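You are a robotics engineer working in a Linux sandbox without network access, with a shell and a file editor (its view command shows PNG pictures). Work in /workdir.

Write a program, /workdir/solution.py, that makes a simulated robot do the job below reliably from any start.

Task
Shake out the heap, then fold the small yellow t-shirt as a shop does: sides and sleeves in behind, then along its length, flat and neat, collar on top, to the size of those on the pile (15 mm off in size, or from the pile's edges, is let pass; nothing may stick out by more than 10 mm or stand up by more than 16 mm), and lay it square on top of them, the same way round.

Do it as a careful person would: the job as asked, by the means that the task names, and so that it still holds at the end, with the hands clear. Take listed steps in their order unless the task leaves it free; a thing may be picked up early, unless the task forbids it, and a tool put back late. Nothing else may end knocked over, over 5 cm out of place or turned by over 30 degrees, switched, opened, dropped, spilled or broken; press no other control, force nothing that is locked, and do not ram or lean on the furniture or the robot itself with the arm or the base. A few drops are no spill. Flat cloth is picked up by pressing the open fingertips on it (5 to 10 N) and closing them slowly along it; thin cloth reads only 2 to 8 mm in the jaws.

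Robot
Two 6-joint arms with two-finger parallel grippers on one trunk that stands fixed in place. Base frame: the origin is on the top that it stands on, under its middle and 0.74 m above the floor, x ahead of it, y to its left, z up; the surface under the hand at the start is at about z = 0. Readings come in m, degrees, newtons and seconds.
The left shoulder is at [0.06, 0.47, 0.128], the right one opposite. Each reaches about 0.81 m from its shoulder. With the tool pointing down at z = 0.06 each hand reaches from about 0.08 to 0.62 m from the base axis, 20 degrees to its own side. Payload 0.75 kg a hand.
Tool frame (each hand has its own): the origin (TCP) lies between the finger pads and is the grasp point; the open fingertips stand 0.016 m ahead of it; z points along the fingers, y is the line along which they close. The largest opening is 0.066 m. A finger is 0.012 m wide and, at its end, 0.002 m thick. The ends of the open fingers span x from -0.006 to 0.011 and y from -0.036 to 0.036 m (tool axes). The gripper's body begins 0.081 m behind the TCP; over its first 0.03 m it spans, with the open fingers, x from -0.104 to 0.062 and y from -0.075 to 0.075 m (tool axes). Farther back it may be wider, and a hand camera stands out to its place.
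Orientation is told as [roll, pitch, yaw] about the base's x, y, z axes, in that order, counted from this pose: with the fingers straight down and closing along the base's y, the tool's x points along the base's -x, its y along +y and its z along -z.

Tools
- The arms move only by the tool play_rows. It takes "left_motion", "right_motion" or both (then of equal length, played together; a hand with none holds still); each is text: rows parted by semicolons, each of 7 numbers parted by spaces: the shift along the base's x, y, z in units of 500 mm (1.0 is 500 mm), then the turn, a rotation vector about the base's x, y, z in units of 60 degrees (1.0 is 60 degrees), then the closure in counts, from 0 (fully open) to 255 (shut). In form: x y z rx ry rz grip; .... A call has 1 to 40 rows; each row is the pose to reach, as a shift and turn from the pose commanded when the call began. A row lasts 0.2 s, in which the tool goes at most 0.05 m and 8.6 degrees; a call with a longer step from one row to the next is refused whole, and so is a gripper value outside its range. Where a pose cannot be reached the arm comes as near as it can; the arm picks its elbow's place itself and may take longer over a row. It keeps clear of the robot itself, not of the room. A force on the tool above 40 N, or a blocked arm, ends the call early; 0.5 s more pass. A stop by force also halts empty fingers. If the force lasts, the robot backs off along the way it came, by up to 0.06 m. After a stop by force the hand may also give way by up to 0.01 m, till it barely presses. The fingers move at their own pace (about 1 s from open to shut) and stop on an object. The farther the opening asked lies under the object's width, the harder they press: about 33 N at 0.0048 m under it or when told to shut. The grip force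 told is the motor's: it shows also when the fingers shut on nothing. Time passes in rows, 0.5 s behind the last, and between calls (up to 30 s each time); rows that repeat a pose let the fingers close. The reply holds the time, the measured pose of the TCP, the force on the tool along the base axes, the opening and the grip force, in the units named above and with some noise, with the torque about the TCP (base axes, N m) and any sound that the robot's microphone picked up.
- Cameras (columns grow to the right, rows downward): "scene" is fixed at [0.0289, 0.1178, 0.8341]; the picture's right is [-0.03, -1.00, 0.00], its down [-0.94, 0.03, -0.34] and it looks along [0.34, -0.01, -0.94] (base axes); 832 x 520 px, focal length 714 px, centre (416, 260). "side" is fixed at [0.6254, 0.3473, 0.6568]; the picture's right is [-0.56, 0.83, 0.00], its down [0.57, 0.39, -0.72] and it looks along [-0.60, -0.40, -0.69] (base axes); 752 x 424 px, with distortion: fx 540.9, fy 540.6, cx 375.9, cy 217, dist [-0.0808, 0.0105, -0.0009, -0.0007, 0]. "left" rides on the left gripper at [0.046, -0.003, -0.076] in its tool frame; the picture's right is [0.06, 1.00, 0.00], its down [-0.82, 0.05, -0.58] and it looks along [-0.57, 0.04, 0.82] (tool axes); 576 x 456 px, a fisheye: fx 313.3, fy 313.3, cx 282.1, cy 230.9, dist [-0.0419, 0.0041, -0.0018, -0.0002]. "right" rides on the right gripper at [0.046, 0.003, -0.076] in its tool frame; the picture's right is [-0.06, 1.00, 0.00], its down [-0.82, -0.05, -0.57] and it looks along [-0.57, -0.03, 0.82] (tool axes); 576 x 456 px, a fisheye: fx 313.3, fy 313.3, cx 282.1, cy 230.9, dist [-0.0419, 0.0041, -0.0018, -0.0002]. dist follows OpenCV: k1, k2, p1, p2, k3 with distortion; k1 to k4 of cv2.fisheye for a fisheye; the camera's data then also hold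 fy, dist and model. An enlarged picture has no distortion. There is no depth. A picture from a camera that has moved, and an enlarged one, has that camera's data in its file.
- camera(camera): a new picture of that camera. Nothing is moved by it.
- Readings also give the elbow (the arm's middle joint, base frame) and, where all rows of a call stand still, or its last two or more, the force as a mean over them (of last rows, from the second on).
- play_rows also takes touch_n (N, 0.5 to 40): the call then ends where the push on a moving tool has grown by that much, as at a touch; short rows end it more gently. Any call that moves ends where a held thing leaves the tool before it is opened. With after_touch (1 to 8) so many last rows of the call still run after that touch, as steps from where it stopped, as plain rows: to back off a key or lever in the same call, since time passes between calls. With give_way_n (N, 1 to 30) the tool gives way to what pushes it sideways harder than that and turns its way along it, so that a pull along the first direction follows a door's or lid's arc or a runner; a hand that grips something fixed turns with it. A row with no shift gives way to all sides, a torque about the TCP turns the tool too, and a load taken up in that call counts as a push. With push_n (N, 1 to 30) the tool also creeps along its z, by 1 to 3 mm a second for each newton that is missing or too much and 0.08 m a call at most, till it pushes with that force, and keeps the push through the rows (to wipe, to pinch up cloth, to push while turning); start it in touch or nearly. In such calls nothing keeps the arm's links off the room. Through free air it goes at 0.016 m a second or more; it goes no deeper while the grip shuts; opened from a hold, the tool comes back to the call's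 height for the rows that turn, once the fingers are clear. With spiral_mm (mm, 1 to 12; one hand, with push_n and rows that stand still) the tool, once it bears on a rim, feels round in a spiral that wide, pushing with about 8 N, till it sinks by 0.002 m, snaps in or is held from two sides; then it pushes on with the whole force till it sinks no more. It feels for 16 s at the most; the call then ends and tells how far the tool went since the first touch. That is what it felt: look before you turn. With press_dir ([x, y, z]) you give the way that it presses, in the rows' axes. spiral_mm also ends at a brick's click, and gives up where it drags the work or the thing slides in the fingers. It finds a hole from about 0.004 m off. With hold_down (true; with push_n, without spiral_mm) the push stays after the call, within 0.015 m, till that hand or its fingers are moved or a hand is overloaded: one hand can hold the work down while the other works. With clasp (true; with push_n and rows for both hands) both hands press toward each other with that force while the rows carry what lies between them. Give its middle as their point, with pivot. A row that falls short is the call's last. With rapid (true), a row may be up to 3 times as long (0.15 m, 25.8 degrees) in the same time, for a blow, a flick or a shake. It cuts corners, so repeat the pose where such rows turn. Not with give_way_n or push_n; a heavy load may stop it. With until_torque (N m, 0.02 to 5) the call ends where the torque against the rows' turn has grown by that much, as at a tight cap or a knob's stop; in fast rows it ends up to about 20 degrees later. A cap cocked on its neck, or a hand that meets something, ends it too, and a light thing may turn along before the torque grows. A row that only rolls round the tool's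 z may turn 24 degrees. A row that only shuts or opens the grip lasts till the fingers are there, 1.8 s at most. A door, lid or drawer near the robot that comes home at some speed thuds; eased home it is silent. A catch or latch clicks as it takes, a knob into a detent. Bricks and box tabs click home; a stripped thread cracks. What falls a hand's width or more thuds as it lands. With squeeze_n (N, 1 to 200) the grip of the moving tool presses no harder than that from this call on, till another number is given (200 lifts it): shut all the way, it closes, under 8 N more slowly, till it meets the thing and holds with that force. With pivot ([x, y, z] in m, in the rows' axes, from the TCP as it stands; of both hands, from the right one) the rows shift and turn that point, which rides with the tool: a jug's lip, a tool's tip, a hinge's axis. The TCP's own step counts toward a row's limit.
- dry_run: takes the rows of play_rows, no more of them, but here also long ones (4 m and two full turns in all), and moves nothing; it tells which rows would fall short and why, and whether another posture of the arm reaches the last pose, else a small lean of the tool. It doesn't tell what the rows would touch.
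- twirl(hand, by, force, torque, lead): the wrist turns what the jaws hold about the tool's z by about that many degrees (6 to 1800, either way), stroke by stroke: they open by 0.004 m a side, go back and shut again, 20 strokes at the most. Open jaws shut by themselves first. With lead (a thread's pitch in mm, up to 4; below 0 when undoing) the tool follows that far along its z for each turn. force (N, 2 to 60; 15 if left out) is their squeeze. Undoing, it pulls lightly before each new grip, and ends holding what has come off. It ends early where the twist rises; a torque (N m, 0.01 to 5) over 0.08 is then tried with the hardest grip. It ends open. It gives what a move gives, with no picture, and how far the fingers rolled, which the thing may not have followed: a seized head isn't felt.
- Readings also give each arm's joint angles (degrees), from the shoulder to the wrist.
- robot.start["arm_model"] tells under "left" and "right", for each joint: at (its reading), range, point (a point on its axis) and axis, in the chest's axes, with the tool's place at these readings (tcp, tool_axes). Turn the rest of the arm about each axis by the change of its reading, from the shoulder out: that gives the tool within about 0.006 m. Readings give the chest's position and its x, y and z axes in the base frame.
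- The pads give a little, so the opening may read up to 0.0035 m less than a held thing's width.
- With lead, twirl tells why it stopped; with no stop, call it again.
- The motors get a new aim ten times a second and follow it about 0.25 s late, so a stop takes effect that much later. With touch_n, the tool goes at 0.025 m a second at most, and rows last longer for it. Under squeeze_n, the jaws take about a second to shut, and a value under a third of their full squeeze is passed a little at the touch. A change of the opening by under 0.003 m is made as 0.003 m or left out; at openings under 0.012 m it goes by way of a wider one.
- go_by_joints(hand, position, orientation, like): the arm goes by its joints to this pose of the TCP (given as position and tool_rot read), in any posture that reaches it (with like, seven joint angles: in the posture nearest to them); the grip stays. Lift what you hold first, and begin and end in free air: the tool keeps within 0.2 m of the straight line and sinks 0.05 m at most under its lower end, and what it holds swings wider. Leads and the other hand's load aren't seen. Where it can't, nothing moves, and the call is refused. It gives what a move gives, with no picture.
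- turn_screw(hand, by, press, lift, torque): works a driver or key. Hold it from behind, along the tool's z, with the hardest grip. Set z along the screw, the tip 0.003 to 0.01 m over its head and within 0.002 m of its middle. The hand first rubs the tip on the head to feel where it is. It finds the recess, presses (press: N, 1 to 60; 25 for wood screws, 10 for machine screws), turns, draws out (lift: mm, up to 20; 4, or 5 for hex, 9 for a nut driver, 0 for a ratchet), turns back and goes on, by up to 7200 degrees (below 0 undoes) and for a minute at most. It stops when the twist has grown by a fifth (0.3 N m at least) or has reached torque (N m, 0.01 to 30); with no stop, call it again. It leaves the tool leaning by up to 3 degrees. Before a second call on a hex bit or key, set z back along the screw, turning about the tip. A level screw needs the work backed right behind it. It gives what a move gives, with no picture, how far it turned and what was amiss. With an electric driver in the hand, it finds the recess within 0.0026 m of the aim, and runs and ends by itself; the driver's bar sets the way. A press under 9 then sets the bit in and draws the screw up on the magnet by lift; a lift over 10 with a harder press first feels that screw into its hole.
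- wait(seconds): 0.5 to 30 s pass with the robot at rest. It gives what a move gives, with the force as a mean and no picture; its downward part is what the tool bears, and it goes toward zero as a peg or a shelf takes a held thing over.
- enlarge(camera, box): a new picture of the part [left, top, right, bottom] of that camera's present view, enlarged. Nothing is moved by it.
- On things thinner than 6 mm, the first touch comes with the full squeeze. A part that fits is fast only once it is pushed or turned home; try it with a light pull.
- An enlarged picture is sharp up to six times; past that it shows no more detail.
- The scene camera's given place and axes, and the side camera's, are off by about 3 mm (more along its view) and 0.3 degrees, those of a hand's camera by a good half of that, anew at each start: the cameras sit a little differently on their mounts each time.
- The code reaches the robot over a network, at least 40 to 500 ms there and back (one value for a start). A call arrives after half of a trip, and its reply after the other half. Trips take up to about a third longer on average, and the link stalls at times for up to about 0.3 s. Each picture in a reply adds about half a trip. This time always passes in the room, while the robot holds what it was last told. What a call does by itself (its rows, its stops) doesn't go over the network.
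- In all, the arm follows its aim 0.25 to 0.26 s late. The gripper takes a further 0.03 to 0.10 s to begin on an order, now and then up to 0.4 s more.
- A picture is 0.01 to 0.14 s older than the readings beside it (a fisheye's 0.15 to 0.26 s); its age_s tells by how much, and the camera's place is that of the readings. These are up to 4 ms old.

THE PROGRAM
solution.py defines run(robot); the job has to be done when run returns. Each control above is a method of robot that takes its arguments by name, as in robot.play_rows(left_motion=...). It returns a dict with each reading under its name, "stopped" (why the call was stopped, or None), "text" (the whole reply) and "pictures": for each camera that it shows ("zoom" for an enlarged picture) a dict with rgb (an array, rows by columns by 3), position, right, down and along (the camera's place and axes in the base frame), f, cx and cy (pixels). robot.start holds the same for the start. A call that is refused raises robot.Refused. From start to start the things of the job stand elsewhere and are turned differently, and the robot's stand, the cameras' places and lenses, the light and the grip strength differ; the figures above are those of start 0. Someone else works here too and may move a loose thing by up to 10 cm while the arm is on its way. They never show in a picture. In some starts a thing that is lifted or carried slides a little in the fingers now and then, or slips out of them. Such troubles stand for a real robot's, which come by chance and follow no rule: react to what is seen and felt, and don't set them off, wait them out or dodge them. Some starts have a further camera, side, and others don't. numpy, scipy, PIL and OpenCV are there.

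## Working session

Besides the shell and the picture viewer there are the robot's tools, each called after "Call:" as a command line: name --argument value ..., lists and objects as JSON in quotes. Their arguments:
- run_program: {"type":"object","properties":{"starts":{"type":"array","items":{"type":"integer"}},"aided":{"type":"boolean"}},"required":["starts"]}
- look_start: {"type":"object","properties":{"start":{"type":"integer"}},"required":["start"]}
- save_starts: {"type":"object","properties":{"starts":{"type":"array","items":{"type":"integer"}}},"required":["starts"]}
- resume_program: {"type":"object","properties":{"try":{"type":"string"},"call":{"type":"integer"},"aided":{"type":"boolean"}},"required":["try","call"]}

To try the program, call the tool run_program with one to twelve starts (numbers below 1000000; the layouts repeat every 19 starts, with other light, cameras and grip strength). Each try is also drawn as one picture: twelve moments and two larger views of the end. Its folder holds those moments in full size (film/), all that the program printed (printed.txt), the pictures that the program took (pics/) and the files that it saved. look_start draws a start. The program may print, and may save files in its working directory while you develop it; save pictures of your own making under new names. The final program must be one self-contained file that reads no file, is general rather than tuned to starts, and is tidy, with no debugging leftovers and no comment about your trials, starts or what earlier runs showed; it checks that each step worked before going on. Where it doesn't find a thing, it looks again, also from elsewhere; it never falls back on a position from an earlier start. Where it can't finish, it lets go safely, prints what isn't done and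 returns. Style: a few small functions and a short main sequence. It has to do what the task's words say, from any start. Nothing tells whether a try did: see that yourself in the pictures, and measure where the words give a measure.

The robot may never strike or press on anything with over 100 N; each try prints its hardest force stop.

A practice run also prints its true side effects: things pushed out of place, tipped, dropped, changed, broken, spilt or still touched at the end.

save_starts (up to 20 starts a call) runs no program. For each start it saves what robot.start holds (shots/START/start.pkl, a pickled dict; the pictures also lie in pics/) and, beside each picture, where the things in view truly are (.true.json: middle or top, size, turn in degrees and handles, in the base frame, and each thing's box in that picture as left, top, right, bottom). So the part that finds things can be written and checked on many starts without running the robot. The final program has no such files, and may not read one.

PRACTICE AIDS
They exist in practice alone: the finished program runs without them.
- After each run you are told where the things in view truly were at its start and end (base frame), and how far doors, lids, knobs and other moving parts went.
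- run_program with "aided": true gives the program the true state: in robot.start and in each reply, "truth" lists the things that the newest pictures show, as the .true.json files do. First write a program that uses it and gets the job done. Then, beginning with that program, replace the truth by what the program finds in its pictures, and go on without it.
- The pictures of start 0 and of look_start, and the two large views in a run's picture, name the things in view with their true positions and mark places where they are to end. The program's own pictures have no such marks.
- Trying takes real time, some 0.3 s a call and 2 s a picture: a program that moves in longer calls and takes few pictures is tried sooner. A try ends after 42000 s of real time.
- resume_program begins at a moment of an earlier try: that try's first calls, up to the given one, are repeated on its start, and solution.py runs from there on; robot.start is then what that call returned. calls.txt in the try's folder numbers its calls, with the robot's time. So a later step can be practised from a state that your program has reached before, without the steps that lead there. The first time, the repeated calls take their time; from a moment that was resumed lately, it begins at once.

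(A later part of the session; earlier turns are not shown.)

```bash
cd /workdir; sed -n 1,420p dev/job.py
```

```text
CAMERAS = ('scene', 'side', 'left')
FIRST = {}                       # the fixed cameras' pictures before anything is moved


def usable(arms, cameras=CAMERAS):
    return [c for c in cameras if (not arms.holds(c) if c in HANDS else c in arms.robot.start['pictures'])]


def look(arms, camera, about=None, width=None):
    """A picture, enlarged to a width round the place if one is given; a hand goes there for it and comes back."""
    if camera in HANDS:
        back, view = arms.spot[camera], spot((max(0.24, about[0] - 0.1), np.clip(about[1], 0.05, 0.48)), 0.27, 0)
        arms.move({camera: [raised(back, 0.2), view, view]}, gap=JAWS)
    picture = arms.robot.camera(camera=camera)['pictures'][camera]
    if width:
        size = np.array(picture['rgb'].shape[1::-1])
        half = size * min(0.5, width / 2 * picture['f'] / dist(about, picture['position']) / size[0])
        uv = np.clip(project(picture, about), half, size - half)
        picture = arms.robot.enlarge(camera=camera, box=[int(v) for v in (*(uv - half), *(uv + half))])['pictures']['zoom']
    if camera in HANDS:
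        arms.move({camera: [raised(back, 0.2), back]})
    return picture


def see(arms, colour, z, cameras=CAMERAS, about=(0.38, 0.08)):
    """The patch of that colour, whose edges lie at height z; further cameras fill in what the first one misses."""
    mask, blind = np.zeros(GRID.shape[:2], bool), True
    for camera in usable(arms, cameras):
        picture = look(arms, camera, about)
        plan, first = plan_view(picture, z), plan_view(FIRST.get(camera, picture), z)
        in_view = ndimage.binary_erosion(ndimage.binary_fill_holes(plan.any(-1)), iterations=3, border_value=1)
        mask = mask | blind & in_view & colour(plan, first)
        if mask.any():
            blind, about = blind & ~in_view, GRID[mask].mean(0)
            if not (blind & ndimage.binary_dilation(mask, iterations=2)).any():
                break
    mask = largest(mask, mask)
    if not mask.any():
        raise Mishap(f'nothing {colour.__name__} is in sight')
    return Patch(mask)


def bounds(patch, facing):
    """The frame and the size of the smallest rectangle round the patch."""
    middle, _, angle = cv2.minAreaRect((patch.outline * 1000).astype('f4'))
    frame = np.array([*np.divide(middle, 1000), near_angle(angle, facing, 90)])
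    return frame, np.ptp(within(frame, patch.outline), axis=0)


def extents(patch, frame, way, places):
    """How far the patch reaches toward one side of the frame (way, in degrees), at places along that side."""
    out, along = within(frame + (0, 0, way), patch.outline).T
    return np.array([out[abs(along - place) < 0.003].max(initial=0) for place in places])


def neckline(picture, frame, z, step=0.0005):
    """How clearly a seam curves as deep below the shirt's far end as the collar's does in front; None where it can't be seen."""
    plan = plan_view(picture, z, placed(frame, np.dstack(np.mgrid[0.03:-0.12:-step, 0.09:-0.09:-step])))
    cloth = yellowness(plan, 2) > 0.25
    edge = np.argmax(largest(cloth, cloth).any(1))
    if not 10 < edge < 130 or not plan[edge - 10, 180].any() or cloth[edge + 80:edge + 160, 100:260].mean() < 0.98:
        return None
    dark = ndimage.gaussian_filter(np.log(plan[edge:edge + 170, 70:290, 1] + 10.0), (1.3, 3), order=(2, 0))
    depth, middle, radius, across = np.mgrid[0.053:0.079:step, -0.028:0.028:29j, 0.035:0.06:4j, -0.026:0.026:27j]
    seams = ndimage.map_coordinates(dark, [(depth - across ** 2 / (2 * radius)) / step, (0.055 - middle - across) / step], order=1)
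    return np.percentile(seams, 30, axis=-1).max() / np.median(abs(dark[80:]))


def collar_on_top(arms, frame, z):
    """Whether the front of the collar shows, with no cloth beyond it; the frame lies at the collar's top."""
    for camera in usable(arms):
        clearness = neckline(look(arms, camera, [*placed(frame, (-0.05, 0)), z], 0.3), frame, z)
        note('collar', camera, str(clearness)[:5])  # DBG
        if clearness is not None:
            return clearness > 3
    raise Mishap('the collar is not in sight')


# ---------------------------------------------------------------- shaking out

FLAT = np.array([0.515, 0.045, 0])         # where both hands reach both fold lines
LANE = np.array([(0.15, -0.08), (0.6, 0.22)])


def draw_out(arms, over, lane):
    """Lift the shirt with the left hand, shake it and trail it along a lane."""
    h = 'left'
    high, dip, first = spot((0.27, 0.03), 0.58, -60), spot((0.27, 0.03), 0.48, -60), spot(lane[0], 0.48, -60)
    arms.move({h: [spot(over, 0.25, -60), high]})
    arms.move({h: [dip, high, dip, high, high]}, 0.14, rapid=True)
    arms.move({h: [raised(first, 0.5), first, first, spot((0.1, 0.9) @ lane, 0.06, -60), spot(lane[1], 0.02, -60)]},
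              [0.04, 0.04, 0.04, 0.028, 0.014])
    if not arms.holds(h):
        raise Mishap('the cloth slipped from the fingers')


def trail(arms, shirt, xy):
    """Draw the shirt out from one point until it lies long; gives the end still held and the loose end."""
    h = 'left'
    for tries_left in 2, 1, 0:
        inward = GRID[(dist(GRID, shirt.nearest(xy)) < 0.05) & (shirt.field < 0)].mean(0)
        pinch(arms, {h: spot(xy, 0, near_angle(heading(inward - xy) + 90, arms.azimuth(h, xy), 180))}, middle=shirt.middle)
        draw_out(arms, (xy + shirt.middle) / 2, LANE)
        shirt = see(arms, yellow, 0.004)
        xy = shirt.tip(dist(shirt.outline, LANE[1]))
        note('rope', dist(xy, LANE[1]))  # DBG
        if dist(xy, LANE[1]) > 0.33:
            return shirt, LANE[1], xy
        let_go(arms, [h], 0.045)
        arms.move({h: [spot(LANE[1], 0.13, -60)]})
    raise Mishap('the heap stays bunched')


def spread(arms, shirt, left, right):
    """Take the shirt by two points, shake it out between the hands and lay it down away from the robot."""
    yaw = {h: 0 if arms.holds(h) else -90 * SIDE[h] for h in HANDS}
    def hold(span):
        return {h: spot((0, SIDE[h] * span / 2), 0, yaw[h]) for h in HANDS}
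    start, above = np.array([*(left + right) / 2, near_angle(heading(left - right) - 90, 0)]), np.array([0.3, 0.06, 0])
    pinch(arms, {h: w for h, w in posed(hold(dist(left, right)), start).items() if not arms.holds(h)}, middle=shirt.middle)
    carry(arms, hold(min(dist(left, right), 0.415)), [((start + above) / 2, 0.2)], 0.045)
    wide = hold(min(dist(left, right) + 0.03, 0.415))
    carry(arms, wide, [(above, 0.44)], 0.045)
    carry(arms, wide, [(above, 0.38, (0.07, 0)), (above, 0.45)] * 2 + [(above, 0.44)], 0.14, rapid=True)
    carry(arms, wide, [(above, z, (-0.15, 0)) for z in (0.4, 0.36, 0.33)] + [(above, 0.012, (0.24, 0))], [0.035] * 3 + [0.03])
    let_go(arms)
    park(arms)


def lift_hem(arms, frame, corners, z):
    """Raise the hem so that the collar falls out, and draw the shirt back to the folding place."""
    def hold(inward):
        return {h: spot(corners[h] - (0, inward * SIDE[h]), 0, 0) for h in HANDS}
    bunched = np.clip((0.249 - dist(*corners.values())) / 2, 0, 0.012)
    lifted = hold(0.016 - bunched)
    pinch(arms, posed(hold(0.004), frame), 0.038, frame[:2])
    carry(arms, lifted, [(FLAT, 0.16, (0.21, 0)), (FLAT, 0.27, (0.28, 0)), (FLAT, 0.32, (0.37, 0)), (FLAT, z, (0.36, 0))])
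    carry(arms, lifted, [(FLAT, 0.2, (0.18, 0)), (FLAT, 0.05, (0.05, 0), (15, 0)), (FLAT, 0.004, (0, 0), (15, 0))], [0.04, 0.04, 0.025])
    let_go(arms, gap=0.044)
    carry(arms, hold(-bunched), [(FLAT, 0.012, (-0.004, 0), (10, 0))], 0.01)
    park(arms)


def turn_over(arms, shirt, frame):
    """Swing the shirt a quarter turn by its sleeves, and spread it again with the hands changed over."""
    hold = {h: spot((-0.088, 0.158 * SIDE[h]), 0, -45 * SIDE[h]) for h in HANDS}
    swung = np.array([0.35, 0.01, -90])
    pinch(arms, posed(hold, frame), 0.038, shirt.middle)
    carry(arms, hold, [(frame, 0.15), (np.array([0.42, 0.08, -30]), 0.33), (swung, 0.33, (-0.05, 0)), (swung, 0.27, (-0.05, 0)),
                       (swung, 0.012, (0.088, 0))], [0.04, 0.04, 0.04, 0.03, 0.03])
    let_go(arms)
    park(arms)
    shirt = see(arms, yellow, 0.004)
    spread(arms, shirt, *(shirt.tip(-dist(shirt.outline, placed(swung, (0.05, -0.35 * SIDE[h])))) for h in HANDS))


def lies_flat(shirt, frame, match, body, square):
    across = within(frame, shirt.outline)[:, 1]
    return (match['collar'] > 0.55 and match['collar'] + match['shoulders'] > 1.3 and min(square.values()) > 0.8
            and close_to(frame, body, 0.022, 5) and min(across.max(), -across.min()) > 0.16)


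def loose_end(arms, shirt, turn):
    """A point that stands out from the heap; from turn to turn it is sought on other sides."""
    side, reach = [(-150, 0.6), (-150, 0.6), (-130, 0.69), (-150, 0.6), (-60, 0.66)][turn % 5]
    far = np.maximum(0, dist(shirt.outline, arms.shoulder['left'][:2]) - reach)
    core = shirt.outline.mean(0) - 0.1 * toward(side) * (shirt.area > 0.04)
    return shirt.tip(dist(shirt.outline, core) - 3 * far, 0.013)


def free_hem(shirt, body, square, just_spread):
    """The hem's corners within the body's frame, if they lie free toward the robot."""
    seen = within(body, shirt.outline)
    hem = {h: seen[np.argmax(seen @ [-1, SIDE[h]] - (seen[:, 0] > -0.3))] + (0.018, -0.018 * SIDE[h]) for h in HANDS}
    opened = shirt.area > 0.095 or just_spread and 0.21 < dist(*hem.values()) < 0.28
    return abs(body[2]) < 35 and shirt.area > 0.066 and min(square.values()) > (0.5 if opened else 0.72) and hem


def free_cuffs(arms, shirt, frame, match):
    """The sleeves' ends, if the collar lies free toward the robot and both are within reach."""
    cuffs = [shirt.tip(shirt.outline @ toward(frame[2] - 75 * SIDE[h])) for h in HANDS]
    return (match['collar'] + match['shoulders'] > 1.4 and abs(frame[2]) > 105 and shirt.area > 0.055
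            and dist(*cuffs) > 0.31 and all(arms.radius(h, xy) < 0.65 for h, xy in zip(HANDS, cuffs)) and cuffs)


def shake_out(arms):
    """Work until the shirt lies flat, front up, in the folding place; gives its shape and frame."""
    lifts, trails, last = 0, 0, None
    for _ in range(36):
        shirt = see(arms, yellow, 0.004)
        (frame, match), (body, square) = SHIRT.fit(shirt), BODY.fit(shirt, range(-24, 25, 4))
        note('fit', frame, list(match.values()), body, list(square.values()), shirt.area)  # DBG
        flat = lies_flat(shirt, frame, match, body, square) and close_to(frame, FLAT, 0.045, 8)
        if flat and collar_on_top(arms, frame, 0.005):
            return shirt, frame
        hem, cuffs = free_hem(shirt, body, square, last == 'cuffs'), free_cuffs(arms, shirt, frame, match)
        try:
            if flat and last != 'mishap':
                lifts, last = 0, 'cuffs'
                turn_over(arms, shirt, frame)
            elif hem and lifts < 3 and last != 'mishap':
                lifts, last = lifts + 1, 'hem'
                lift_hem(arms, body, hem, (0.32, 0.38, 0.35)[lifts - 1])
            elif cuffs and last != 'mishap':
                lifts, last = 0, 'cuffs'
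                spread(arms, shirt, *cuffs)
            else:
                lifts, trails, last = 0, trails + 1, 'trail'
                spread(arms, *trail(arms, shirt, loose_end(arms, shirt, trails - 1)))
        except Mishap as trouble:
            print(f'Taking a new hold: {trouble}.')
            clear_hands(arms)
            last = None if last == 'trail' else 'mishap'
    raise Mishap('the shirt would not lie flat')


# ---------------------------------------------------------------- folding

FOLD, UPPER_HALF = 0.076, 0.196            # the fold lines, from the shirt's middle and from the top of its collar
PILE_SIZE, PILE_TOP = np.array([0.199, 0.18]), 0.041


def pair(half, left, right):
    """A hold from both sides, the fingers leaning inward by so many degrees."""
    return {'left': spot((0, half), 0, -90, (0, -left)), 'right': spot((0, -half), 0, 90, (0, right))}


def pat(arms, hold, frame, places, z, gap):
    """Press the creases down with the open fingertips."""
    carry(arms, hold, [(frame, z + 0.11, places[0])] + [(frame, z + up, place) for place in places for up in (0.055, 0.018, 0, 0, 0.055)],
          0.048, gap=gap)


def fold_side(arms, shirt, frame, goal, s):
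    """Lift the shirt along a fold line, so that the side and sleeve hang, and lay it down over them."""
    line = np.arange(-0.45, 0.03, 0.001)
    line = line[shirt.off(placed(frame, np.c_[line, 0 * line + s * FOLD])) < 0]
    if len(line) < 320:
        raise Mishap('the shirt has not stayed flat')
    def hold(stretch):
        return {h: spot((a, s * FOLD), 0, 0) for h, a in zip(HANDS[::s], (line[-1] - 0.024 + stretch, line[0] + 0.02 - stretch))}
    def station(where, z, inward, tilt=0):
        return where, z, (0, -s * inward), (0, -s * tilt)
    pinch(arms, posed(hold(0), frame), 0.036, placed(frame, (-0.2, s * 0.075)), evenly=True)
    carry(arms, hold(0.004), [station(frame, 0.08, 0.055), station(goal, 0.16, 0.12)], 0.03)
    carry(arms, hold(0.004), [station(goal, 0.16, 0.152)] * 3, 0.03, trim=True)
    carry(arms, hold(0.004), [station(goal, 0.132, 0.126), station(goal, 0.05, 0.057, 15), station(goal, 0.016, 0.013, 28)], 0.02)
    let_go(arms, gap=0.02)
    carry(arms, hold(0.004), [station(goal, 0.06, -0.009, 25)], 0.018)
    park(arms)
    return see(arms, yellow, 0.008)


def fold_sides(arms, shirt, frame):
    """Fold both sides and sleeves in behind; gives the strip that is left."""
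    goal, along = np.array([FLAT[0], -0.004, 0]), np.linspace(-0.35, -0.06, 30)
    shirt = fold_side(arms, shirt, frame, goal, -1)
    edge = -extents(shirt, goal, -90, along)
    slope, offset = np.polyfit(along, edge, 1)
    frame = np.array([*placed(goal, (0, offset + FOLD)), np.degrees(slope)])
    note('edge', frame, np.ptp(edge - slope * along))  # DBG
    if np.ptp(edge - slope * along) > 0.022 or not close_to(frame, goal, 0.045, 10):
        raise Mishap('the first side is not folded straight')
    shirt = fold_side(arms, shirt, frame, frame, 1)
    strip, size = bounds(shirt, 0)
    widths = extents(shirt, strip, -90, along + 0.19) + extents(shirt, strip, 90, -along - 0.19)
    note('strip', strip, size, widths.min(), widths.mean(), widths.max()); profile(shirt, strip, (0.15, 0.08, 0, -0.08, -0.17))  # DBG
    if max(abs(widths.mean() - 0.15), size[1] - widths.mean()) > 0.018 or np.ptp(widths) > 0.025 or size[0] < 0.365:
        raise Mishap('the sides are not folded in evenly')
    return shirt


def collar_offset(shirt, strip):
    """How far to the left of the strip's middle the collar lies."""
    shifts, collar = np.mgrid[0.17:0.22:0.002, -0.05:0.05:0.002].reshape(2, -1).T, SHIRT.parts['collar']
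    points = placed(strip, collar[abs(collar[:, 1]) < 0.062] + shifts[:, None])
    return shifts[np.argmin(np.minimum(abs(shirt.off(points)), 0.006).mean(1)), 1]


def make_strip(arms, bias):
    """Shake out, fold the sides in and pat them; bias shifts the fold lines and is corrected by where the collar ends."""
    for _ in range(5):
        shirt, frame = shake_out(arms)
        try:
            shirt = fold_sides(arms, shirt, shifted(frame, 0, bias))
            strip, size = bounds(shirt, 0)
            lopsided = collar_offset(shirt, strip) - 0.004
            bias += 0.5 * lopsided
            note('lopsided', lopsided)  # DBG
            if abs(lopsided) > 0.029:
                raise Mishap('the collar is not in the middle')
            pat(arms, pair(size[1] / 2 - 0.02, 24, 24), strip, [(a, 0) for a in (0.125, 0.045, -0.035, -0.11, -0.162)], 0.002, 0.043)
            return strip, bias
        except Mishap as trouble:
            print(f'Shaking out again: {trouble}.')
            clear_hands(arms)
    raise Mishap('the sides would not fold in evenly')


def sight_fingers(arms, strip):
    """Rest the fingertips on the shirt; gives for each hand how far from its reading the camera sees it."""
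    hold, around, off = pair(0.036, 47, 47), np.dstack(np.mgrid[-0.05:0.05:0.0005, -0.05:0.05:0.0005]), {}
    touch_down(arms, posed(hold, strip), JAWS, True)
    picture = look(arms, 'scene', [*strip[:2], 0], 0.3)
    for h in HANDS:
        middle, rot = arms.fingertips(h)
        tips = (middle + rot.apply([(0.003, s * (JAWS / 2 + 0.001), 0) for s in (1, -1)]))[:, :2]
        tint = yellowness(plan_view(picture, 0.006, tips[np.argmin(dist(tips, picture['position'][:2]))] + around), 1)
        dark = tint < 0.62 * np.percentile(tint, 80)
        pointed = ndimage.gaussian_filter(1.0 - dark, 12) * largest(dark, dark) * (abs(around) < (0.03, 0.02)).all(-1)
        off[h] = around.reshape(-1, 2)[pointed.argmax()] * (pointed.max() > 0.71)
        note('sighted', h, around.reshape(-1, 2)[pointed.argmax()], pointed.max()); cv2.imwrite(f'tip{arms.robot.n:03d}{h}.png', (dark * 100 + pointed * 150)[::-1, ::-1].astype('u1'))  # DBG
    carry(arms, hold, [(strip, 0.06)], 0.02)
    park(arms)
    return {h: spot((off[h][0], (off['left'][1] + off['right'][1]) / 2), 0, 0) for h in HANDS}


def lay_down(arms, hold, frame):
    """Draw the hanging halves back over the pile's far edge, so that they land together, the hem half underneath."""
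    def station(ahead, z, tilt=0):
        return frame, PILE_TOP + z, (ahead, 0), (tilt, 0)
    for stations in ([(0.11, 0.23), (0.143, 0.21)], [(0.145, 0.172), (0.115, 0.16)], [(0.06, 0.138)], [(-0.006, 0.097, 5)],
                     [(-0.05, 0.05, 12), (-0.07, 0.022, 20)]):
        carry(arms, hold, [station(*numbers) for numbers in stations], 0.022, trim=True)
        snap(arms, 'side')  # DBG


def misplaced(arms, pile):
    """How far the collar half, seen past the hands, lies off its place on the pile."""
    seen = within(pile, see(arms, yellow, 0.058, CAMERAS[:2]).outline)
    seen = seen[seen[:, 0] > 0.02]
    if len(seen) == 0 or not 0.15 < np.ptp(seen[:, 1]) < 0.21:
        return np.zeros(2)
    note('misplaced', seen[:, 0].max(), seen[:, 1].min(), seen[:, 1].max())  # DBG
    return np.array([0.75 * (seen[:, 0].max() - 0.102), (seen[:, 1].max() + seen[:, 1].min()) / 2 + 0.002])


def fold_onto(arms, shirt, pile, sighted):
    """Hang the strip from its middle, lay it on the pile and pat it flat."""
    def hold(half):
        return {h: w - sighted[h] for h, w in pair(half, 36, 47).items()}
    strip, size = bounds(shirt, 0)
    note('strip1', strip, size); profile(shirt, strip, np.array([0.35, 0.15, -0.1, -0.35]) * size[0])  # DBG
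    if size[0] < 0.365 or size[1] > 0.185 or abs(strip[2]) > 20:
        raise Mishap('the folded sides have come undone')
    left, right = (extents(shirt, strip, way, (-0.035, 0, 0.035)).max() for way in (90, -90))
    crease = shifted(strip, size[0] / 2 - UPPER_HALF, (left - right) / 2)
    pinch(arms, posed(hold(0.019), crease), 0.056, evenly=True)
    held = {h: raised(w, arms.fingertips(h)[0][2] - 0.007) for h, w in hold(0.017).items()}
    carry(arms, hold(0.017), [(crease, 0.06), (crease, 0.285)], 0.03)
    lay_down(arms, held, pile)
    aim, off = pile, misplaced(arms, pile)
    if abs(off).max() > 0.004:
        aim = shifted(pile, *-off.clip(-0.02, 0.02))
        carry(arms, held, [(pile, PILE_TOP + 0.06, (-0.04, 0), (12, 0)), (pile, PILE_TOP + 0.19, (0.07, 0))], 0.025, trim=True)
        lay_down(arms, held, aim)
        misplaced(arms, pile)  # DBG
    let_go(arms, gap=0.024)
    carry(arms, hold(0.035), [(aim, PILE_TOP + 0.07, (-0.095, 0), (15, 0))], 0.015, trim=True)
    carry(arms, pair(0.12, 0, 0), [(aim, PILE_TOP + 0.14, (-0.07, 0))])
    park(arms)
    pat(arms, {'left': spot((0, 0), 0, -90)}, pile, [(a, b) for a in (-0.053, 0.038) for b in (-0.02, 0.02, 0.058, -0.058)],
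        PILE_TOP + 0.008, 0.048)
    park(arms, ['left'])


def check_fold(arms, shirt, pile):
    """Measure the folded shirt against the pile under it."""
    frame, size = bounds(shirt, pile[2])
    seen = within(pile, shirt.outline)
    overhang = np.array([seen.max(0), -seen.min(0)]) - PILE_SIZE / 2
    sticks_out = Patch(shirt.field < -0.015).off(shirt.outline).max() - 0.015
    print(f'Folded to {size[0] * 1000:.0f} x {size[1] * 1000:.0f} mm, up to {abs(overhang).max() * 1000:.0f} mm off the edges of the pile.')
    note('check', size - PILE_SIZE, overhang, sticks_out, frame[2] - pile[2])  # DBG
    if max(*abs(size - PILE_SIZE), -overhang.min()) > 0.013 or max(overhang.max(), sticks_out) > 0.01 or abs(frame[2] - pile[2]) > 8:
        raise Mishap('the folded shirt does not match the pile')
    if not collar_on_top(arms, shifted(pile, PILE_SIZE[0] / 2, 0), 0.055):
        raise Mishap('the collar does not lie neatly on top')


def take_off(arms, pile):
    """Take a badly laid shirt away from the pile and put it down beside it."""
    for _ in range(4):
        shirt = see(arms, yellow, 0.03)
        if shirt.off(pile[None, :2])[0] > 0.085:
            return
        xy, z = placed(pile, (0.045, -0.045)), PILE_TOP + 0.004
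        if shirt.off(xy[None])[0] > -0.01:
            xy = shirt.tip(dist(shirt.outline, pile[:2]))
            z = z * (abs(within(pile, xy)) < PILE_SIZE / 2 + 0.02).all()
        with suppress(Mishap):
            pinch(arms, {'left': spot(xy, z, -60)}, middle=shirt.middle)
            draw_out(arms, xy, np.array([(0.15, -0.07), (0.5, -0.04)]))
        clear_hands(arms)


# ---------------------------------------------------------------- the pile

def find_pile(arms, colour, about=(0.36, 0.42, 0)):
    """The pile's frame, by the outline of its top shirt, seen with the fixed cameras or else with the left hand's."""
    h, facing = 'left', round(about[2])
    aside = spot((0.11, 0.18), 0.1, -70) if about[1] > 0.26 else PARK[h]
    arms.move({h: [raised(arms.spot[h], 0.17), raised(aside, 0.17), aside, aside]}, gap=JAWS)
    for cameras in CAMERAS, [h], [h]:
        try:
            patch = see(arms, colour, 0.03 if colour is green else 0.05, cameras, about)
        except Mishap:
            continue
        frame, match = FOLDED.fit(patch, range(facing - 56, facing + 57, 4))
        note('pile', cameras[0], frame, list(match.values()), patch.area)  # DBG
        if patch.area > 0.025 and np.mean(list(match.values())) > (0.7 if colour is green else 0.5):
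            return frame
        about = patch.middle
    raise Mishap('the pile is not to be found')


def slide_pile(arms, pile, goal, colour=green):
    """Slide the pile by pressing lightly on its top."""
    h = 'left'
```

```bash
cd /workdir; sed -n 420,510p dev/job.py; cat dev/dbg.py; cat dev/v10.py; cat dev/ed.py; ls runs | tail -14
```

```text
    h = 'left'
    for slack in 0.02, 0.03, 0.036, 0.036:
        on = spot(pile, PILE_TOP + (0.003 if colour is green else 0.012), -40)
        arms.move({h: [raised(arms.spot[h], 0.15), raised(on, 0.13), raised(on, on[2] + 0.02), on]}, [0.048, 0.048, 0.045, 0.01], JAWS)
        with suppress(Mishap):
            arms.move({h: [on] * 6 + [spot(goal, on[2], on[3] + goal[2] - pile[2])] * 2}, 0.014, push_n=11)
        park(arms, [h])
        pile = find_pile(arms, colour, goal)
        if close_to(pile, goal, slack, 12):
            return pile
    raise Mishap('the pile would not slide')


def push_pile(arms, pile, goal, way):
    """Push the pile along an arc by its lowest shirt; way is the side pushed toward, in degrees from the collar."""
    def behind(frame, back):
        facing = frame[2] + way
        return spot(frame[:2] - back * toward(facing), 0.012, frame[2] - way, 32 * toward(facing))
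    h, half = 'left', 0.085 if way else 0.094
    bend = (pile + goal) / 2
    bend[:2] = pile[:2] + dist(pile[:2], goal[:2]) / 2 * toward(pile[2] + way)
    arc = [behind((1 - t) ** 2 * pile + 2 * t * (1 - t) * bend + t * t * goal, half) for t in np.linspace(0, 1, 5)]
    start, off = behind(pile, half + 0.035), raised(behind(goal, half + 0.035), 0.025)
    arms.move({h: [raised(arms.spot[h], 0.17), raised(start, 0.17), raised(start, 0.04), start]}, [0.048] * 3 + [0.015], JAWS)
    arms.move({h: arc + [arc[-1], off, raised(off, 0.17)]}, [0.012] + [0.018] * 6 + [0.045])


def return_pile(arms, pile, home):
    """Push the pile back to its place from the side, which leaves the top shirt untouched."""
    for _ in range(6):
        turn = np.clip(2 * heading(home - pile) - 180 - pile[2], home[2] - 8, home[2] + 8) - pile[2]
        ahead, left = within(pile + (0, 0, turn / 2), home[:2])
        note('return', pile, home, turn, ahead, left)  # DBG
        if dist(pile[:2], home[:2]) < 0.025 or max(ahead, left) < 0.02:
            break
        if pile[1] < 0.22:
            goal, way = np.array([pile[0] + 0.01, 0.265, pile[2] + 12]), 90
        elif ahead > min(0.03, left):
            goal, way = shifted(pile, ahead, 0), 0
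        else:
            goal, way = np.array([*home[:2], pile[2] + np.clip(turn - 5, -220 * left, 220 * left)]), 90
        push_pile(arms, pile, goal, way)
        pile = find_pile(arms, yellow, goal)
    if not close_to(pile, home, 0.036, 22):
        slide_pile(arms, pile, home, yellow)


# ---------------------------------------------------------------- the job

def fold_shirt(arms):
    home, bias = None, -0.003
    for tries_left in reversed(range(7)):
        strip, bias = make_strip(arms, bias)
        sighted = sight_fingers(arms, strip)
        pile = find_pile(arms, green)
        home = pile if home is None else home
        pile = slide_pile(arms, pile, np.array([0.29, strip[1] + 0.186, -15]))
        try:
            fold_onto(arms, see(arms, yellow, 0.008), pile, sighted)
            check_fold(arms, see(arms, yellow, 0.052), pile)
            break
        except Mishap as trouble:
            clear_hands(arms)
            if not tries_left:
                return_pile(arms, pile, home)
                raise
            print(f'Beginning again: {trouble}.')
            take_off(arms, pile)
            slide_pile(arms, find_pile(arms, green, pile), home)
            park(arms, ['left'])
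    return_pile(arms, pile, home)


def run(robot):
    arms = Arms(robot)
    robot.arms = arms  # DBG
    try:
        for h in HANDS:
            arms.jump(h, PARK[h])
        FIRST.update({camera: look(arms, camera) for camera in usable(arms, CAMERAS[:2])})
        try:
            fold_shirt(arms)
        finally:
            clear_hands(arms)
        print('The shirt lies folded on the pile.')
    except (Mishap, robot.Refused) as trouble:
        print(f'Not done: {trouble}.')

# ================================================================ DEBUG
import builtins, os, time, traceback
T0 = time.time()
try: START = int(os.getcwd().split('start')[-1].split('_')[0])
except ValueError: START = int(os.environ.get('START', 0))
def print(*a):
    with open('log.txt', 'a') as f: builtins.print(*a, file=f)
def note(*a):
    print('  ', *[x if isinstance(x, str) else str(np.round(x, 3).tolist()).replace(', ', ',') for x in a])
TRUTH = {}
class Spy:
    def __init__(s, robot):
        s.r, s.start, s.Refused, s.arms, s.n, s.shots, s.last = robot, robot.start, robot.Refused, None, 0, 0, None
        s.note(s.start)
        if 'arm_model' not in s.start or 'left_position' not in s.start:
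            s.start = dict(robot.wait(seconds=0.5), arm_model={h: {'point': [0, [0.06, 0.47 * SIDE[h], 0]]} for h in HANDS})
            s.start['pictures'] = {c: robot.camera(camera=c)['pictures'][c] for c in ('scene', 'side')}
    def note(s, r):
        for t in r.get('truth') or []:
            if 'yellow t-shirt' in t['name']: TRUTH['shirt'] = t
            if 'folded green' in t['name']: TRUTH['pile'] = t
            if 'folded orange' in t['name']: TRUTH['under'] = t
    def __getattr__(s, name):
        def call(**k):
            r = s.last = getattr(s.r, name)(**k); s.n += 1; s.note(r)
            if name in ('play_rows', 'go_by_joints'):
                tag = '/'.join(f.name for f in traceback.extract_stack()[-6:-1] if f.name not in ('call', 'play', 'move', 'run', 'main', 'carry', '<module>', '_run_code'))
                hs = [h for h in HANDS if h + '_motion' in k or k.get('hand') == h]
                extra = [l for l in r['text'].split('\n') if not l.startswith(('left_', 'right_', 'chest', 'time_s', 'stops so far', 'hardest press')) and 'joints allow' not in l]
                print(f"#{s.n} {r['time_s']:.1f}s/{time.time()-T0:.0f} {tag}", *[f"| {h[0]} {np.round(s.arms.spot[h][:3] * 1000).astype(int).tolist()} e{np.round(1000 * (r[h + '_position'] - s.arms.pose[h][0])).astype(int).tolist()} F{np.round(r[h + '_ft_force']).astype(int).tolist()} w{r[h + '_grip_width'] * 1000:.1f}".replace(', ', ',') for h in hs], *(['!!'] if any(extra) else []), *extra)
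            return r
        return call
_see, _look, PICS = see, look, []
def look(arms, camera, about=None, width=None):
    p = _look(arms, camera, about, width); PICS.append((camera, p)); return p
def see(arms, colour, z, cameras=CAMERAS, about=(0.38, 0.08)):
    if arms.reading['time_s'] > CAP and traceback.extract_stack()[-2].name == 'shake_out': raise TimeoutError
    try:
        P = None; PICS.clear()
        P = _see(arms, colour, z, cameras, about)
        return P
    finally:
        s = arms.robot; im = 0; t = TRUTH.get('shirt')
        for c, p in PICS[::-1]:
            v = plan_view(p, z)[:, :, ::-1]; im = np.where(v.any(-1, keepdims=True), v, im).astype('u1')
        im = np.ascontiguousarray(im)
        if t and colour is yellow:
            note('truth', t['own_corners'], 'neck', t['neck'], 'open', t['lies_open'], 'top', t['top_z'])
            for p, col in zip(t['own_corners'] + [t['neck']], [(0, 0, 255), (255, 0, 255), (255, 0, 0), (255, 255, 0), (0, 255, 0)]):
                cv2.circle(im, tuple(int(v) for v in to_map(p[:2])), 7, col, 2)
        if z > 0.02 and 'pile' in TRUTH:
            p = np.array([*TRUTH['pile']['centre'][:2], TRUTH['pile']['yaw'] + 90])
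            note('truepile', p, 'under', within(p, TRUTH['under']['centre'][:2]) if 'under' in TRUTH else '', *(['BOX', within(p, np.array(t['corners'])[:, :2]), 'top', t['top_z']] if colour is yellow and t else []))
        if P is not None:
            for p in P.outline[::12]: cv2.circle(im, tuple(int(v) for v in to_map(p)), 1, (255, 255, 255), -1)
            np.save(f'out{s.shots:02d}.npy', P.outline.astype('f4'))
        x0 = 0 if P is not None and P.middle[1] > 0.27 else 260
        im = im[30:630, x0:x0 + 620].copy(); cv2.putText(im, f'{s.n} ' + traceback.extract_stack()[-2].name, (5, 590), 0, 1.3, (0, 0, 255), 3)
        print(f'   top{s.shots:02d} (call {s.n})', *[c for c, p in PICS])
        cv2.imwrite(f'top{s.shots:02d}.jpg', im); s.shots += 1
def snap(arms, *cams):
    for c in cams:
        try:
            if c == 'side':
                p = np.mean([arms.spot[h][:3] for h in HANDS if arms.gap[h] == 0] or [[0.31, 0.2, 0.1]], 0) * [1, 1, 0.55]
                if 'side' not in TRUTH: TRUTH['side'] = arms.robot.camera(camera=c)['pictures'][c]
                size = np.array(TRUTH['side']['rgb'].shape[1::-1])
                uv = np.clip(project(TRUTH['side'], p), [150, 94], size - [150, 94])
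                r = arms.robot.enlarge(camera=c, box=[int(v) for v in (*(uv - [150, 94]), *(uv + [150, 94]))])['pictures']['zoom']
            else:
                r = arms.robot.camera(camera=c)['pictures'][c]
            cv2.imwrite(f'snap{arms.robot.n:03d}.jpg', r['rgb'][:, :, ::-1])
        except (arms.robot.Refused, KeyError): pass
import pickle
def touch_pictures(arms, spots):
    return
    if dist(spots['left'][:2], spots['right'][:2]) > 0.1: return
    mid = (spots['left'][:2] + spots['right'][:2]) / 2
    out = {'reading': {k: v for k, v in arms.reading.items() if k not in ('pictures', 'truth')}, 'spots': spots}
    for c in usable(arms, CAMERAS[:2]): out[c] = _look(arms, c, mid, 0.3)
    for h in HANDS: out[h] = arms.robot.camera(camera=h)['pictures'][h]
    for c in ('scene', 'side', *HANDS):
        out[c] = dict(out[c]); cv2.imwrite(f'touch{arms.robot.n:03d}_{c}.jpg', out[c].pop('rgb')[:, :, ::-1], [cv2.IMWRITE_JPEG_QUALITY, 97])
    pickle.dump(out, open(f'touch{arms.robot.n:03d}.pkl', 'wb'))
def true_face_up(frame):
    c = np.array(TRUTH['shirt']['own_corners'])[:, :2]
    return within(frame, c[3])[1] > within(frame, c[2])[1]
def profile(patch, frame, aheads):
    q = within(frame, patch.outline); t = TRUTH.get('shirt')
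    edges = [[f(q[abs(q[:, 0] - a) < 0.004, 1], initial=0) for f in (np.max, np.min)] for a in aheads]
    note('profile', edges, *(['neck', within(frame, t['neck'][:2]), 'own', within(frame, np.array(t['own_corners'])[:, :2])] if t else []))
def zooms(arms, pile):
    for c in usable(arms, CAMERAS[:2]):
        p = _look(arms, c, [*pile[:2], 0.05], 0.42)
        cv2.imwrite(f'pack_{c}{arms.robot.n:03d}.jpg', p['rgb'][:, :, ::-1])
_collar = collar_on_top
def collar_on_top(arms, frame, z):
    r = _collar(arms, frame, z)
    if z < 0.02: note('FACE', str('shirt' in TRUTH and true_face_up(frame)), frame, 'said', str(r))
    return r
_check_fold, CHECKS = check_fold, []
def check_fold(arms, packet, pile):
    q = within(pile, packet.outline); CHECKS.append(1)
    note('packet', *bounds(packet, 0), q.min(0), q.max(0), pile); profile(packet, pile, (0.06, 0, -0.07))
    zooms(SPY[0].arms, pile)
    late = SPY[0].arms.reading['time_s'] > LIMIT
    try: _check_fold(arms, packet, pile)
    except Mishap as e:
        note('CHECK FAILED', str(e))
        if not late: raise
    if FORCE and len(CHECKS) == 1 and not late: raise Mishap('forced')
_run, SPY = run, []
def run(robot):
    SPY.append(Spy(robot)); note('VARIANT', VARIANT)
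    try: _run(SPY[0])
    except TimeoutError: return note('CAPPED')
    except Exception: print(traceback.format_exc()); raise
    if 'pile' in TRUTH:
        arms = SPY[0].arms; arms.move({'left': [spot((0.11, 0.18), 0.17, -70), spot((0.11, 0.18), 0.1, -70)]})
        packet = see(arms, yellow, 0.052); pile = np.array([*TRUTH['pile']['centre'][:2], TRUTH['pile']['yaw'] + 90]); q = within(pile, packet.outline)
        note('final', *bounds(packet, pile[2]), q.min(0), q.max(0), pile); profile(packet, pile, (0.06, 0, -0.07)); zooms(arms, pile)

LIMIT, CAP, ALL_FACES, FORCE = 0, 300, False, False
VARIANT = [0]
def sub(path,pairs):
    s=open(path).read()
    for p in pairs:
        if len(p)==3:
            i=s.index(p[0]); j=s.index(p[1],i) if p[1] else len(s); s=s[:i]+p[2]+s[j:]
        else:
            assert s.count(p[0])==1,(s.count(p[0]),p[0]); s=s.replace(*p)
    open(path,'w').write(s)
026_start7042
026_start7180
027_start1900
027_start1983
027_start2106
027_start3829
027_start3929
027_start3987
027_start5701
027_start5835
027_start5969
027_start6506
027_start6782
027_start7042
```

```bash
cd /workdir; cat dev/q22.py dev/q30.py dev/q33.py dev/q36.py; cat dev/k8.py; tail -40 runs/027_start3987/log.txt
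```

```text
import sys,glob,re,json,numpy as np
num=lambda d:int(d.split('start')[1].split('_')[0])
def arrs(l): return [np.array(json.loads(x)) for x in re.findall(r'\[[-\d.,\[\]e]+\]',l)]
r=lambda v:str(np.round(np.array(v,float)*1000).astype(int).tolist()).replace(', ',',')
for d in sorted(glob.glob(f'runs/{sys.argv[1]}_start*'),key=num):
    if len(sys.argv)>2 and str(num(d)) not in sys.argv[2].split(','): continue
    L=open(d+'/log.txt').read().split('\n'); t=0; seq=''; top=''
    print('==',num(d),[l for l in L if 'VARIANT' in l][0].split()[-1])
    def out(*a):
        global seq
        print(f'  {t:.0f}s {top}',seq,*a); seq=''
    for i,l in enumerate(L):
        if l.startswith('#'): t=float(l.split()[1].split('s')[0])
        if l.startswith('   top'): top=l.split()[0][3:]
        if l.startswith('   fit'):
            nxt=next((x for x in L[i+1:] if x.startswith('#') and 'pinch' in x),'')
            seq+='H' if 'lift_hem' in nxt else 'T' if 'trail' in nxt else 'C' if 'spread' in nxt else ''
        if l.startswith('   FACE'): w=l.split(); out('FACE',w[1],*w[4:])
        if l.startswith('   edge'): edge=l.split()[-1]
        if l.startswith('   strip '):
            p=arrs(L[i+1]); out('strip',edge,r(arrs(l)[1]),r(l.split()[-3:]),'w',r(p[0][:,0]-p[0][:,1]),*(['neck',r(p[1][1]),'own',r(p[2][:,1])] if len(p)>1 else []))
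        if l.startswith('   packet'):
            a=arrs(l);p=arrs(L[i+1]); tp=[x for x in L[:i] if x.startswith('   truepile')]
            out(l.split()[0],r(a[1]),'lo',r(a[2]),'hi',r(a[3]),'w',r(p[0][:,0]-p[0][:,1]),*(['neck',r(p[1]),'hem',r(p[2][:2]),'top',tp[-1].split()[-1]] if tp else []))
        if 'CHECK FAILED' in l: print('       FAILED',l.split()[3])
        if l.startswith('   misplaced'): seq+=r(l.split()[1:])
        if l and l[0] not in '# ' and not l.startswith(('Folded to','The shirt lies','Beginning again: the folded shirt')) or 'CAPPED' in l: out(l[:90])
from q28 import *
from mont import mont
from scipy import ndimage
def pic(f):
    c=json.load(open(f[:-4]+'.json')); c['rgb']=cv2.imread(f)[:,:,::-1].copy()
    for k in('position','right','down','along'): c[k]=np.array(c[k])
    return c
def packets(runs):
  for run in runs:
   for d in sorted(glob.glob(f'runs/{run}_start*'),key=num):
    L=open(d+'/log.txt').read().split('\n')
    for i,l in enumerate(L):
        if l.startswith('   truth'): own,neck=arrs(l)[:2]; top=float(l.split()[-1])
        if l.startswith('   top'): f=d+f'/out{l.split()[0][3:]}.npy'; n=int(l.split('call ')[1].split(')')[0])
        if l.startswith('   packet '):
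            z=[x for x in sorted(glob.glob(d+'/pics/*_zoom.png')) if int(x.split('/')[-1][:3])>n]
            j=[x for x in sorted(glob.glob(d+'/pack_scene*.jpg')) if int(x[-7:-4])>n][0]; sm=lambda f:cv2.resize(cv2.imread(f),(40,25),interpolation=cv2.INTER_AREA)*1.
            z=z[np.argmin([abs(sm(x)-sm(j)).mean() for x in z]):]
            yield run,num(d),arrs(l)[-1],patch(np.load(f)),[pic(x) for x in z[:2]],own,neck,top
if __name__=='__main__':
  ims=[]
  for run,s,pile,P,pics,own,neck,top in packets(sys.argv[1:]):
    step=.0005; q=within(pile,P.outline); far=q[:,0].max()
    plan=S.plan_view(pics[0],0.055,placed(pile,np.dstack(np.mgrid[0.01:-0.23:-step,0.12:-0.12:-step])+(far,0)))
    dark=ndimage.gaussian_filter(np.log(plan[20:,:,1]+10.),(1.3,3),order=(2,0))
    depth,middle,radius,across=np.mgrid[0.035:0.11:step,-0.036:0.036:25j,0.035:0.06:4j,-0.026:0.026:27j]
    seams=ndimage.map_coordinates(dark,[(depth-across**2/(2*radius))/step,(0.12-middle-across)/step],order=1)
    c=np.percentile(seams,30,axis=-1).max(2)/np.median(abs(dark[60:220,100:300])); p=c.max(1)
    pk=[k for k in range(1,len(p)-1) if p[k]==p[max(0,k-5):k+6].max() and p[k]>1.3]
    print(run,s,'far-neck',r(far-within(pile,neck[:2])[0]),'hem-neck',r(within(pile,own[:2,:2])[:,0]-within(pile,neck[:2])[0]),[(round(35+k/2),round(p[k],1).item()) for k in pk],top)
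    im=(plan[:,:,::-1]*(170/np.median(plan[200:300,150:250,0]))).clip(0,255).astype('u1').copy(); cv2.putText(im,f'{run} {s}',(60,400),0,1.2,(255,0,0),2); ims.append(im)
  mont(ims,'dev/m.png',7,280,280)
from q28 import *
R=[]
for run in sys.argv[1:]:
  for d in sorted(glob.glob(f'runs/{run}_start*'),key=num):
    L=open(d+'/log.txt').read().split('\n')
    for i,l in enumerate(L):
        if l.startswith('   truth'): own,neck=arrs(l)[:2]
        if l.startswith('   top'): out=np.load(d+f'/out{l.split()[0][3:]}.npy')
        def rel(l):
            a=arrs(l); return a[0]+a[1]-a[3]-a[4]
        if 'fold_onto/pinch/shut' in l and l.count('|')==2: g=re.findall(r' w([\d.]+)',l); p0=rel(l); lay=[]
        if ' lay_down' in l: lay.append(rel(l))
        if l.startswith('   settle left'): sl=arrs(l)[1][0]
        if l.startswith('   settle right'): sr=arrs(l)[1][0]
        if l.startswith('   strip1'):
            st=arrs(l); n0=within(st[0],neck[:2]); h0=within(st[0],own[:2,:2]).mean(0); q=within(st[0],out); w0=np.ptp(q[abs(q[:,0])<.03,1])
        if l.startswith('   packet '):
            a=arrs(l); n1=within(a[-1],neck[:2]); h1=within(a[-1],own[:2,:2]).mean(0); q=within(a[-1],out)
            b=q[abs(q[:,0]-q[:,0].min()-.03)<.01,1]; c=(b.max()+b.min())/2
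            dx=within((0,0,st[0][2]),p0[:2])[0]
            print(run[1:],num(d),'skew',r((h1-n1-h0+n0)[1]),'neck',r(n1[1]-c-n0[1]),'hem',r(h1[1]-c-h0[1]),'n0',r(n0[1]),'w0',r(w0),'W',r(a[1][::-1]),'dx',round(dx),p0[1:],round(st[0][2],1),'roll',round(sl),round(sr),*[str(x.tolist()).replace(' ','') for x in lay[-4:]])
from q28 import *
for run in sys.argv[1:]:
  for d in sorted(glob.glob(f'runs/{run}_start*'),key=num):
    L=open(d+'/log.txt').read().split('\n')
    for i,l in enumerate(L):
        if l.startswith('   truepile'): tp=arrs(l)
        if l.startswith('   top'): out=np.load(d+f'/out{l.split()[0][3:]}.npy')
        if l.startswith('   packet '):
            a=arrs(l); P=patch(out); pile=a[-1]; u=np.linspace(-.055,.055,12)
            sl=[np.degrees(np.polyfit(u,S.extents(P,pile,w,u),1)[0]) for w in (180,90,-90)]
            B=tp[-1]; e=np.diff(np.vstack([B,B[:1]]),axis=0)[:2]; e=e[np.argsort(-abs(e[:,0]))]
            print(run,num(d),'rot',round(a[0][2]-pile[2]),'near',round(-sl[0]),'sides',round(-(sl[1]+sl[2])/2),'pile',round(pile[2]),round(tp[0][2]),'size',r(a[1]),'box',r(np.hypot(*e.T)),round(S.near_angle(S.heading(e[0]),0,180)),r(B.mean(0)),'mid',r((a[2]+a[3])/2))
from fake import *
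import json,glob
A=setup(2); S.SPY.append(A.robot)
builtins.print(A.robot.start['arm_model']['left']['range'],A.robot.start['arm_model']['left']['at'])
pa=A.play; W=[]
def play(rows,**k):
    for w,_ in rows['left']:
        p,r=A.pose_at('left',w); wr=p+r.apply([0,0,.2]); W.append([*wr[:2],A.azimuth('left',wr),abs(r.apply([0,1,0])[2])*(w[2]<.02)])
    pa(rows,**k)
A.play=play
for i in range(19):
    f=glob.glob(f'/workdir/shots/{i}/pics/*scene.true.json')
    T=json.load(open(f[0])); T=T if isinstance(T,list) else T.get('things',T)
    t=[x for x in T if 'folded green' in x['name']][0]; home=np.array([*t['centre'][:2],t['yaw']+90]); seq=[]; W.clear()
    def fp(a,c,g): seq.append(np.round(g,2).tolist()); return g
    S.find_pile=fp; A.jump('left',S.PARK['left'])
    S.return_pile(A,np.array([.295,.195,-14]),home); w=np.array(W)
    builtins.print(i,np.round(home,2),seq,np.round(w.min(0)[:3],2),round(w[:,3].max(),2))
print(''.join(l for l in open('log.txt') if '!!' in l), A.reading['time_s'])
#124 269.2s/2814 fold_shirt/fold_onto/let_go | l [223,232,71] e[2,1,-2] F[4,-4,0] w24.1 | r [207,204,86] e[-2,-1,-10] F[0,-2,3] w24.1
#125 270.8s/2835 fold_onto | l [203,257,113] e[-2,3,-6] F[0,0,-5] w24.1 | r [178,194,121] e[1,-1,-29] F[1,14,-1] w24.1
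#126 273.0s/2837 fold_onto | l [260,328,181] e[0,1,-2] F[-4,2,-3] w24.1 | r [200,96,181] e[1,0,-25] F[4,11,0] w24.1
#127 276.8s/2839 fold_onto/park | l [280,470,200] e[0,0,-3] F[-4,0,-4] w24.1 | r [200,-300,200] e[1,2,-7] F[3,4,2] w24.1
#128 277.8s/2840 fold_shirt/fold_onto/park/jump | l [280,470,200] e[0,0,-3] F[4,1,3] w24.1
#129 278.8s/2840 fold_shirt/fold_onto/park/jump | r [200,-300,200] e[-1,-1,-8] F[0,0,-4] w24.1
#130 287.6s/2921 pat | l [229,140,77] e[-2,4,-12] F[0,-1,-5] w48.3
#131 294.2s/3008 pat | l [317,117,104] e[-1,2,-17] F[0,-1,-3] w48.3
#132 298.1s/3011 fold_onto/park | l [280,470,200] e[0,-2,-5] F[3,0,-3] w48.3
#133 299.0s/3011 fold_shirt/fold_onto/park/jump | l [280,470,200] e[0,-1,-5] F[3,1,-1] w48.3
   truth [[0.383,0.183,0.049],[0.349,0.119,0.047],[0.345,0.232,0.049],[0.293,0.143,0.053]] neck [0.374,0.18,0.052] open 0.29 top 0.068
   truepile [0.287,0.186,-15.0] under [0.003,0.005] BOX [[-0.102,-0.065],[0.06,-0.1],[0.096,0.066],[-0.088,0.083]] top 0.068
   top12 (call 134) scene
   packet [0.289,0.187,-17.7] [0.2,0.198] [-0.109,-0.099] [0.097,0.099] [0.295,0.182,-14.616]
   profile [[0.097,-0.098],[0.099,-0.09],[0.092,-0.073]] neck [0.077,0.018] own [[0.085,0.023],[0.069,-0.048],[0.036,0.061],[0.008,-0.039]]
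Folded to 200 x 198 mm, up to 9 mm off the edges of the pile.
   check [0.001,0.018] [[-0.002,0.009],[0.009,0.009]] 0.006 -3.084
   CHECK FAILED the folded shirt does not match the pile
   return [0.295,0.182,-14.616] [0.441,0.467,-24.243] -17.626 0.021 0.319
#139 306.1s/3020 return_pile/push_pile | l [264,66,12] e[0,-1,-3] F[0,-3,3] w65.9
#140 310.6s/3055 return_pile/push_pile | l [299,145,170] e[2,-2,-16] F[0,0,-4] w65.9
#141 313.2s/3057 return_pile/find_pile | l [110,180,100] e[1,-1,1] F[0,-1,4] w65.9
   truth [[0.404,0.287,0.049],[0.383,0.218,0.047],[0.358,0.328,0.049],[0.324,0.23,0.054]] neck [0.397,0.283,0.052] open 0.28 top 0.068
   truepile [0.31,0.272,-4.0] under [0.004,0.001] BOX [[-0.102,-0.065],[0.059,-0.1],[0.096,0.066],[-0.088,0.082]] top 0.068
   top13 (call 142) scene
   pile scene [0.32,0.279,-3.892] [1.0,0.667,0.857] 0.033
   return [0.32,0.279,-3.892] [0.441,0.467,-24.243] -28.351 0.056 0.216
#143 318.0s/3061 return_pile/push_pile | l [191,287,12] e[0,1,1] F[0,-1,4] w65.9
#144 319.8s/3072 return_pile/push_pile | l [248,284,170] e[-27,1,-161] F[2,-2,-1] w65.9 !! stopped in row 5 (left hand): the force on the tool passed its limit at 43 N (the readings are from after the stop); the commanded pose is now the measured one
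#145 321.2s/3077 clear_hands/let_go | l [221,284,9] e[-1,-1,0] F[1,-2,-1] w50.0 | r [200,-300,200] e[-1,-1,-7] F[1,1,1] w50.2
#146 324.1s/3088 clear_hands/park | l [280,470,200] e[-1,0,-5] F[-4,-1,-3] w50.0 | r [200,-300,200] e[-1,-1,-7] F[0,0,0] w50.2
#147 325.2s/3089 clear_hands/park/jump | l [280,470,200] e[-1,0,-5] F[-1,1,-1] w50.0
#148 326.2s/3090 clear_hands/park/jump | r [200,-300,200] e[-1,-1,-7] F[0,1,-3] w50.2
Not done: stopped in row 5 (left hand): the force on the tool passed its limit at 43 N (the readings are from after the stop); the commanded pose is now the measured one.
#149 329.2s/3091  | l [110,180,100] e[1,1,1] F[1,-1,4] w50.0
   truth [[0.417,0.278,0.049],[0.393,0.209,0.047],[0.372,0.32,0.049],[0.335,0.224,0.054]] neck [0.409,0.273,0.052] open 0.28 top 0.068
   truepile [0.321,0.266,-6.0] under [0.001,0.002] BOX [[-0.101,-0.065],[0.06,-0.1],[0.097,0.066],[-0.086,0.082]] top 0.068
   top14 (call 150) scene
   final [0.326,0.267,-10.491] [0.204,0.19] [-0.101,-0.098] [0.105,0.094] [0.321,0.266,-6.0]
   profile [[0.091,-0.098],[0.092,-0.089],[0.088,-0.073]] neck [0.087,0.016] own [[0.094,0.022],[0.078,-0.049],[0.045,0.059],[0.018,-0.04]]
```

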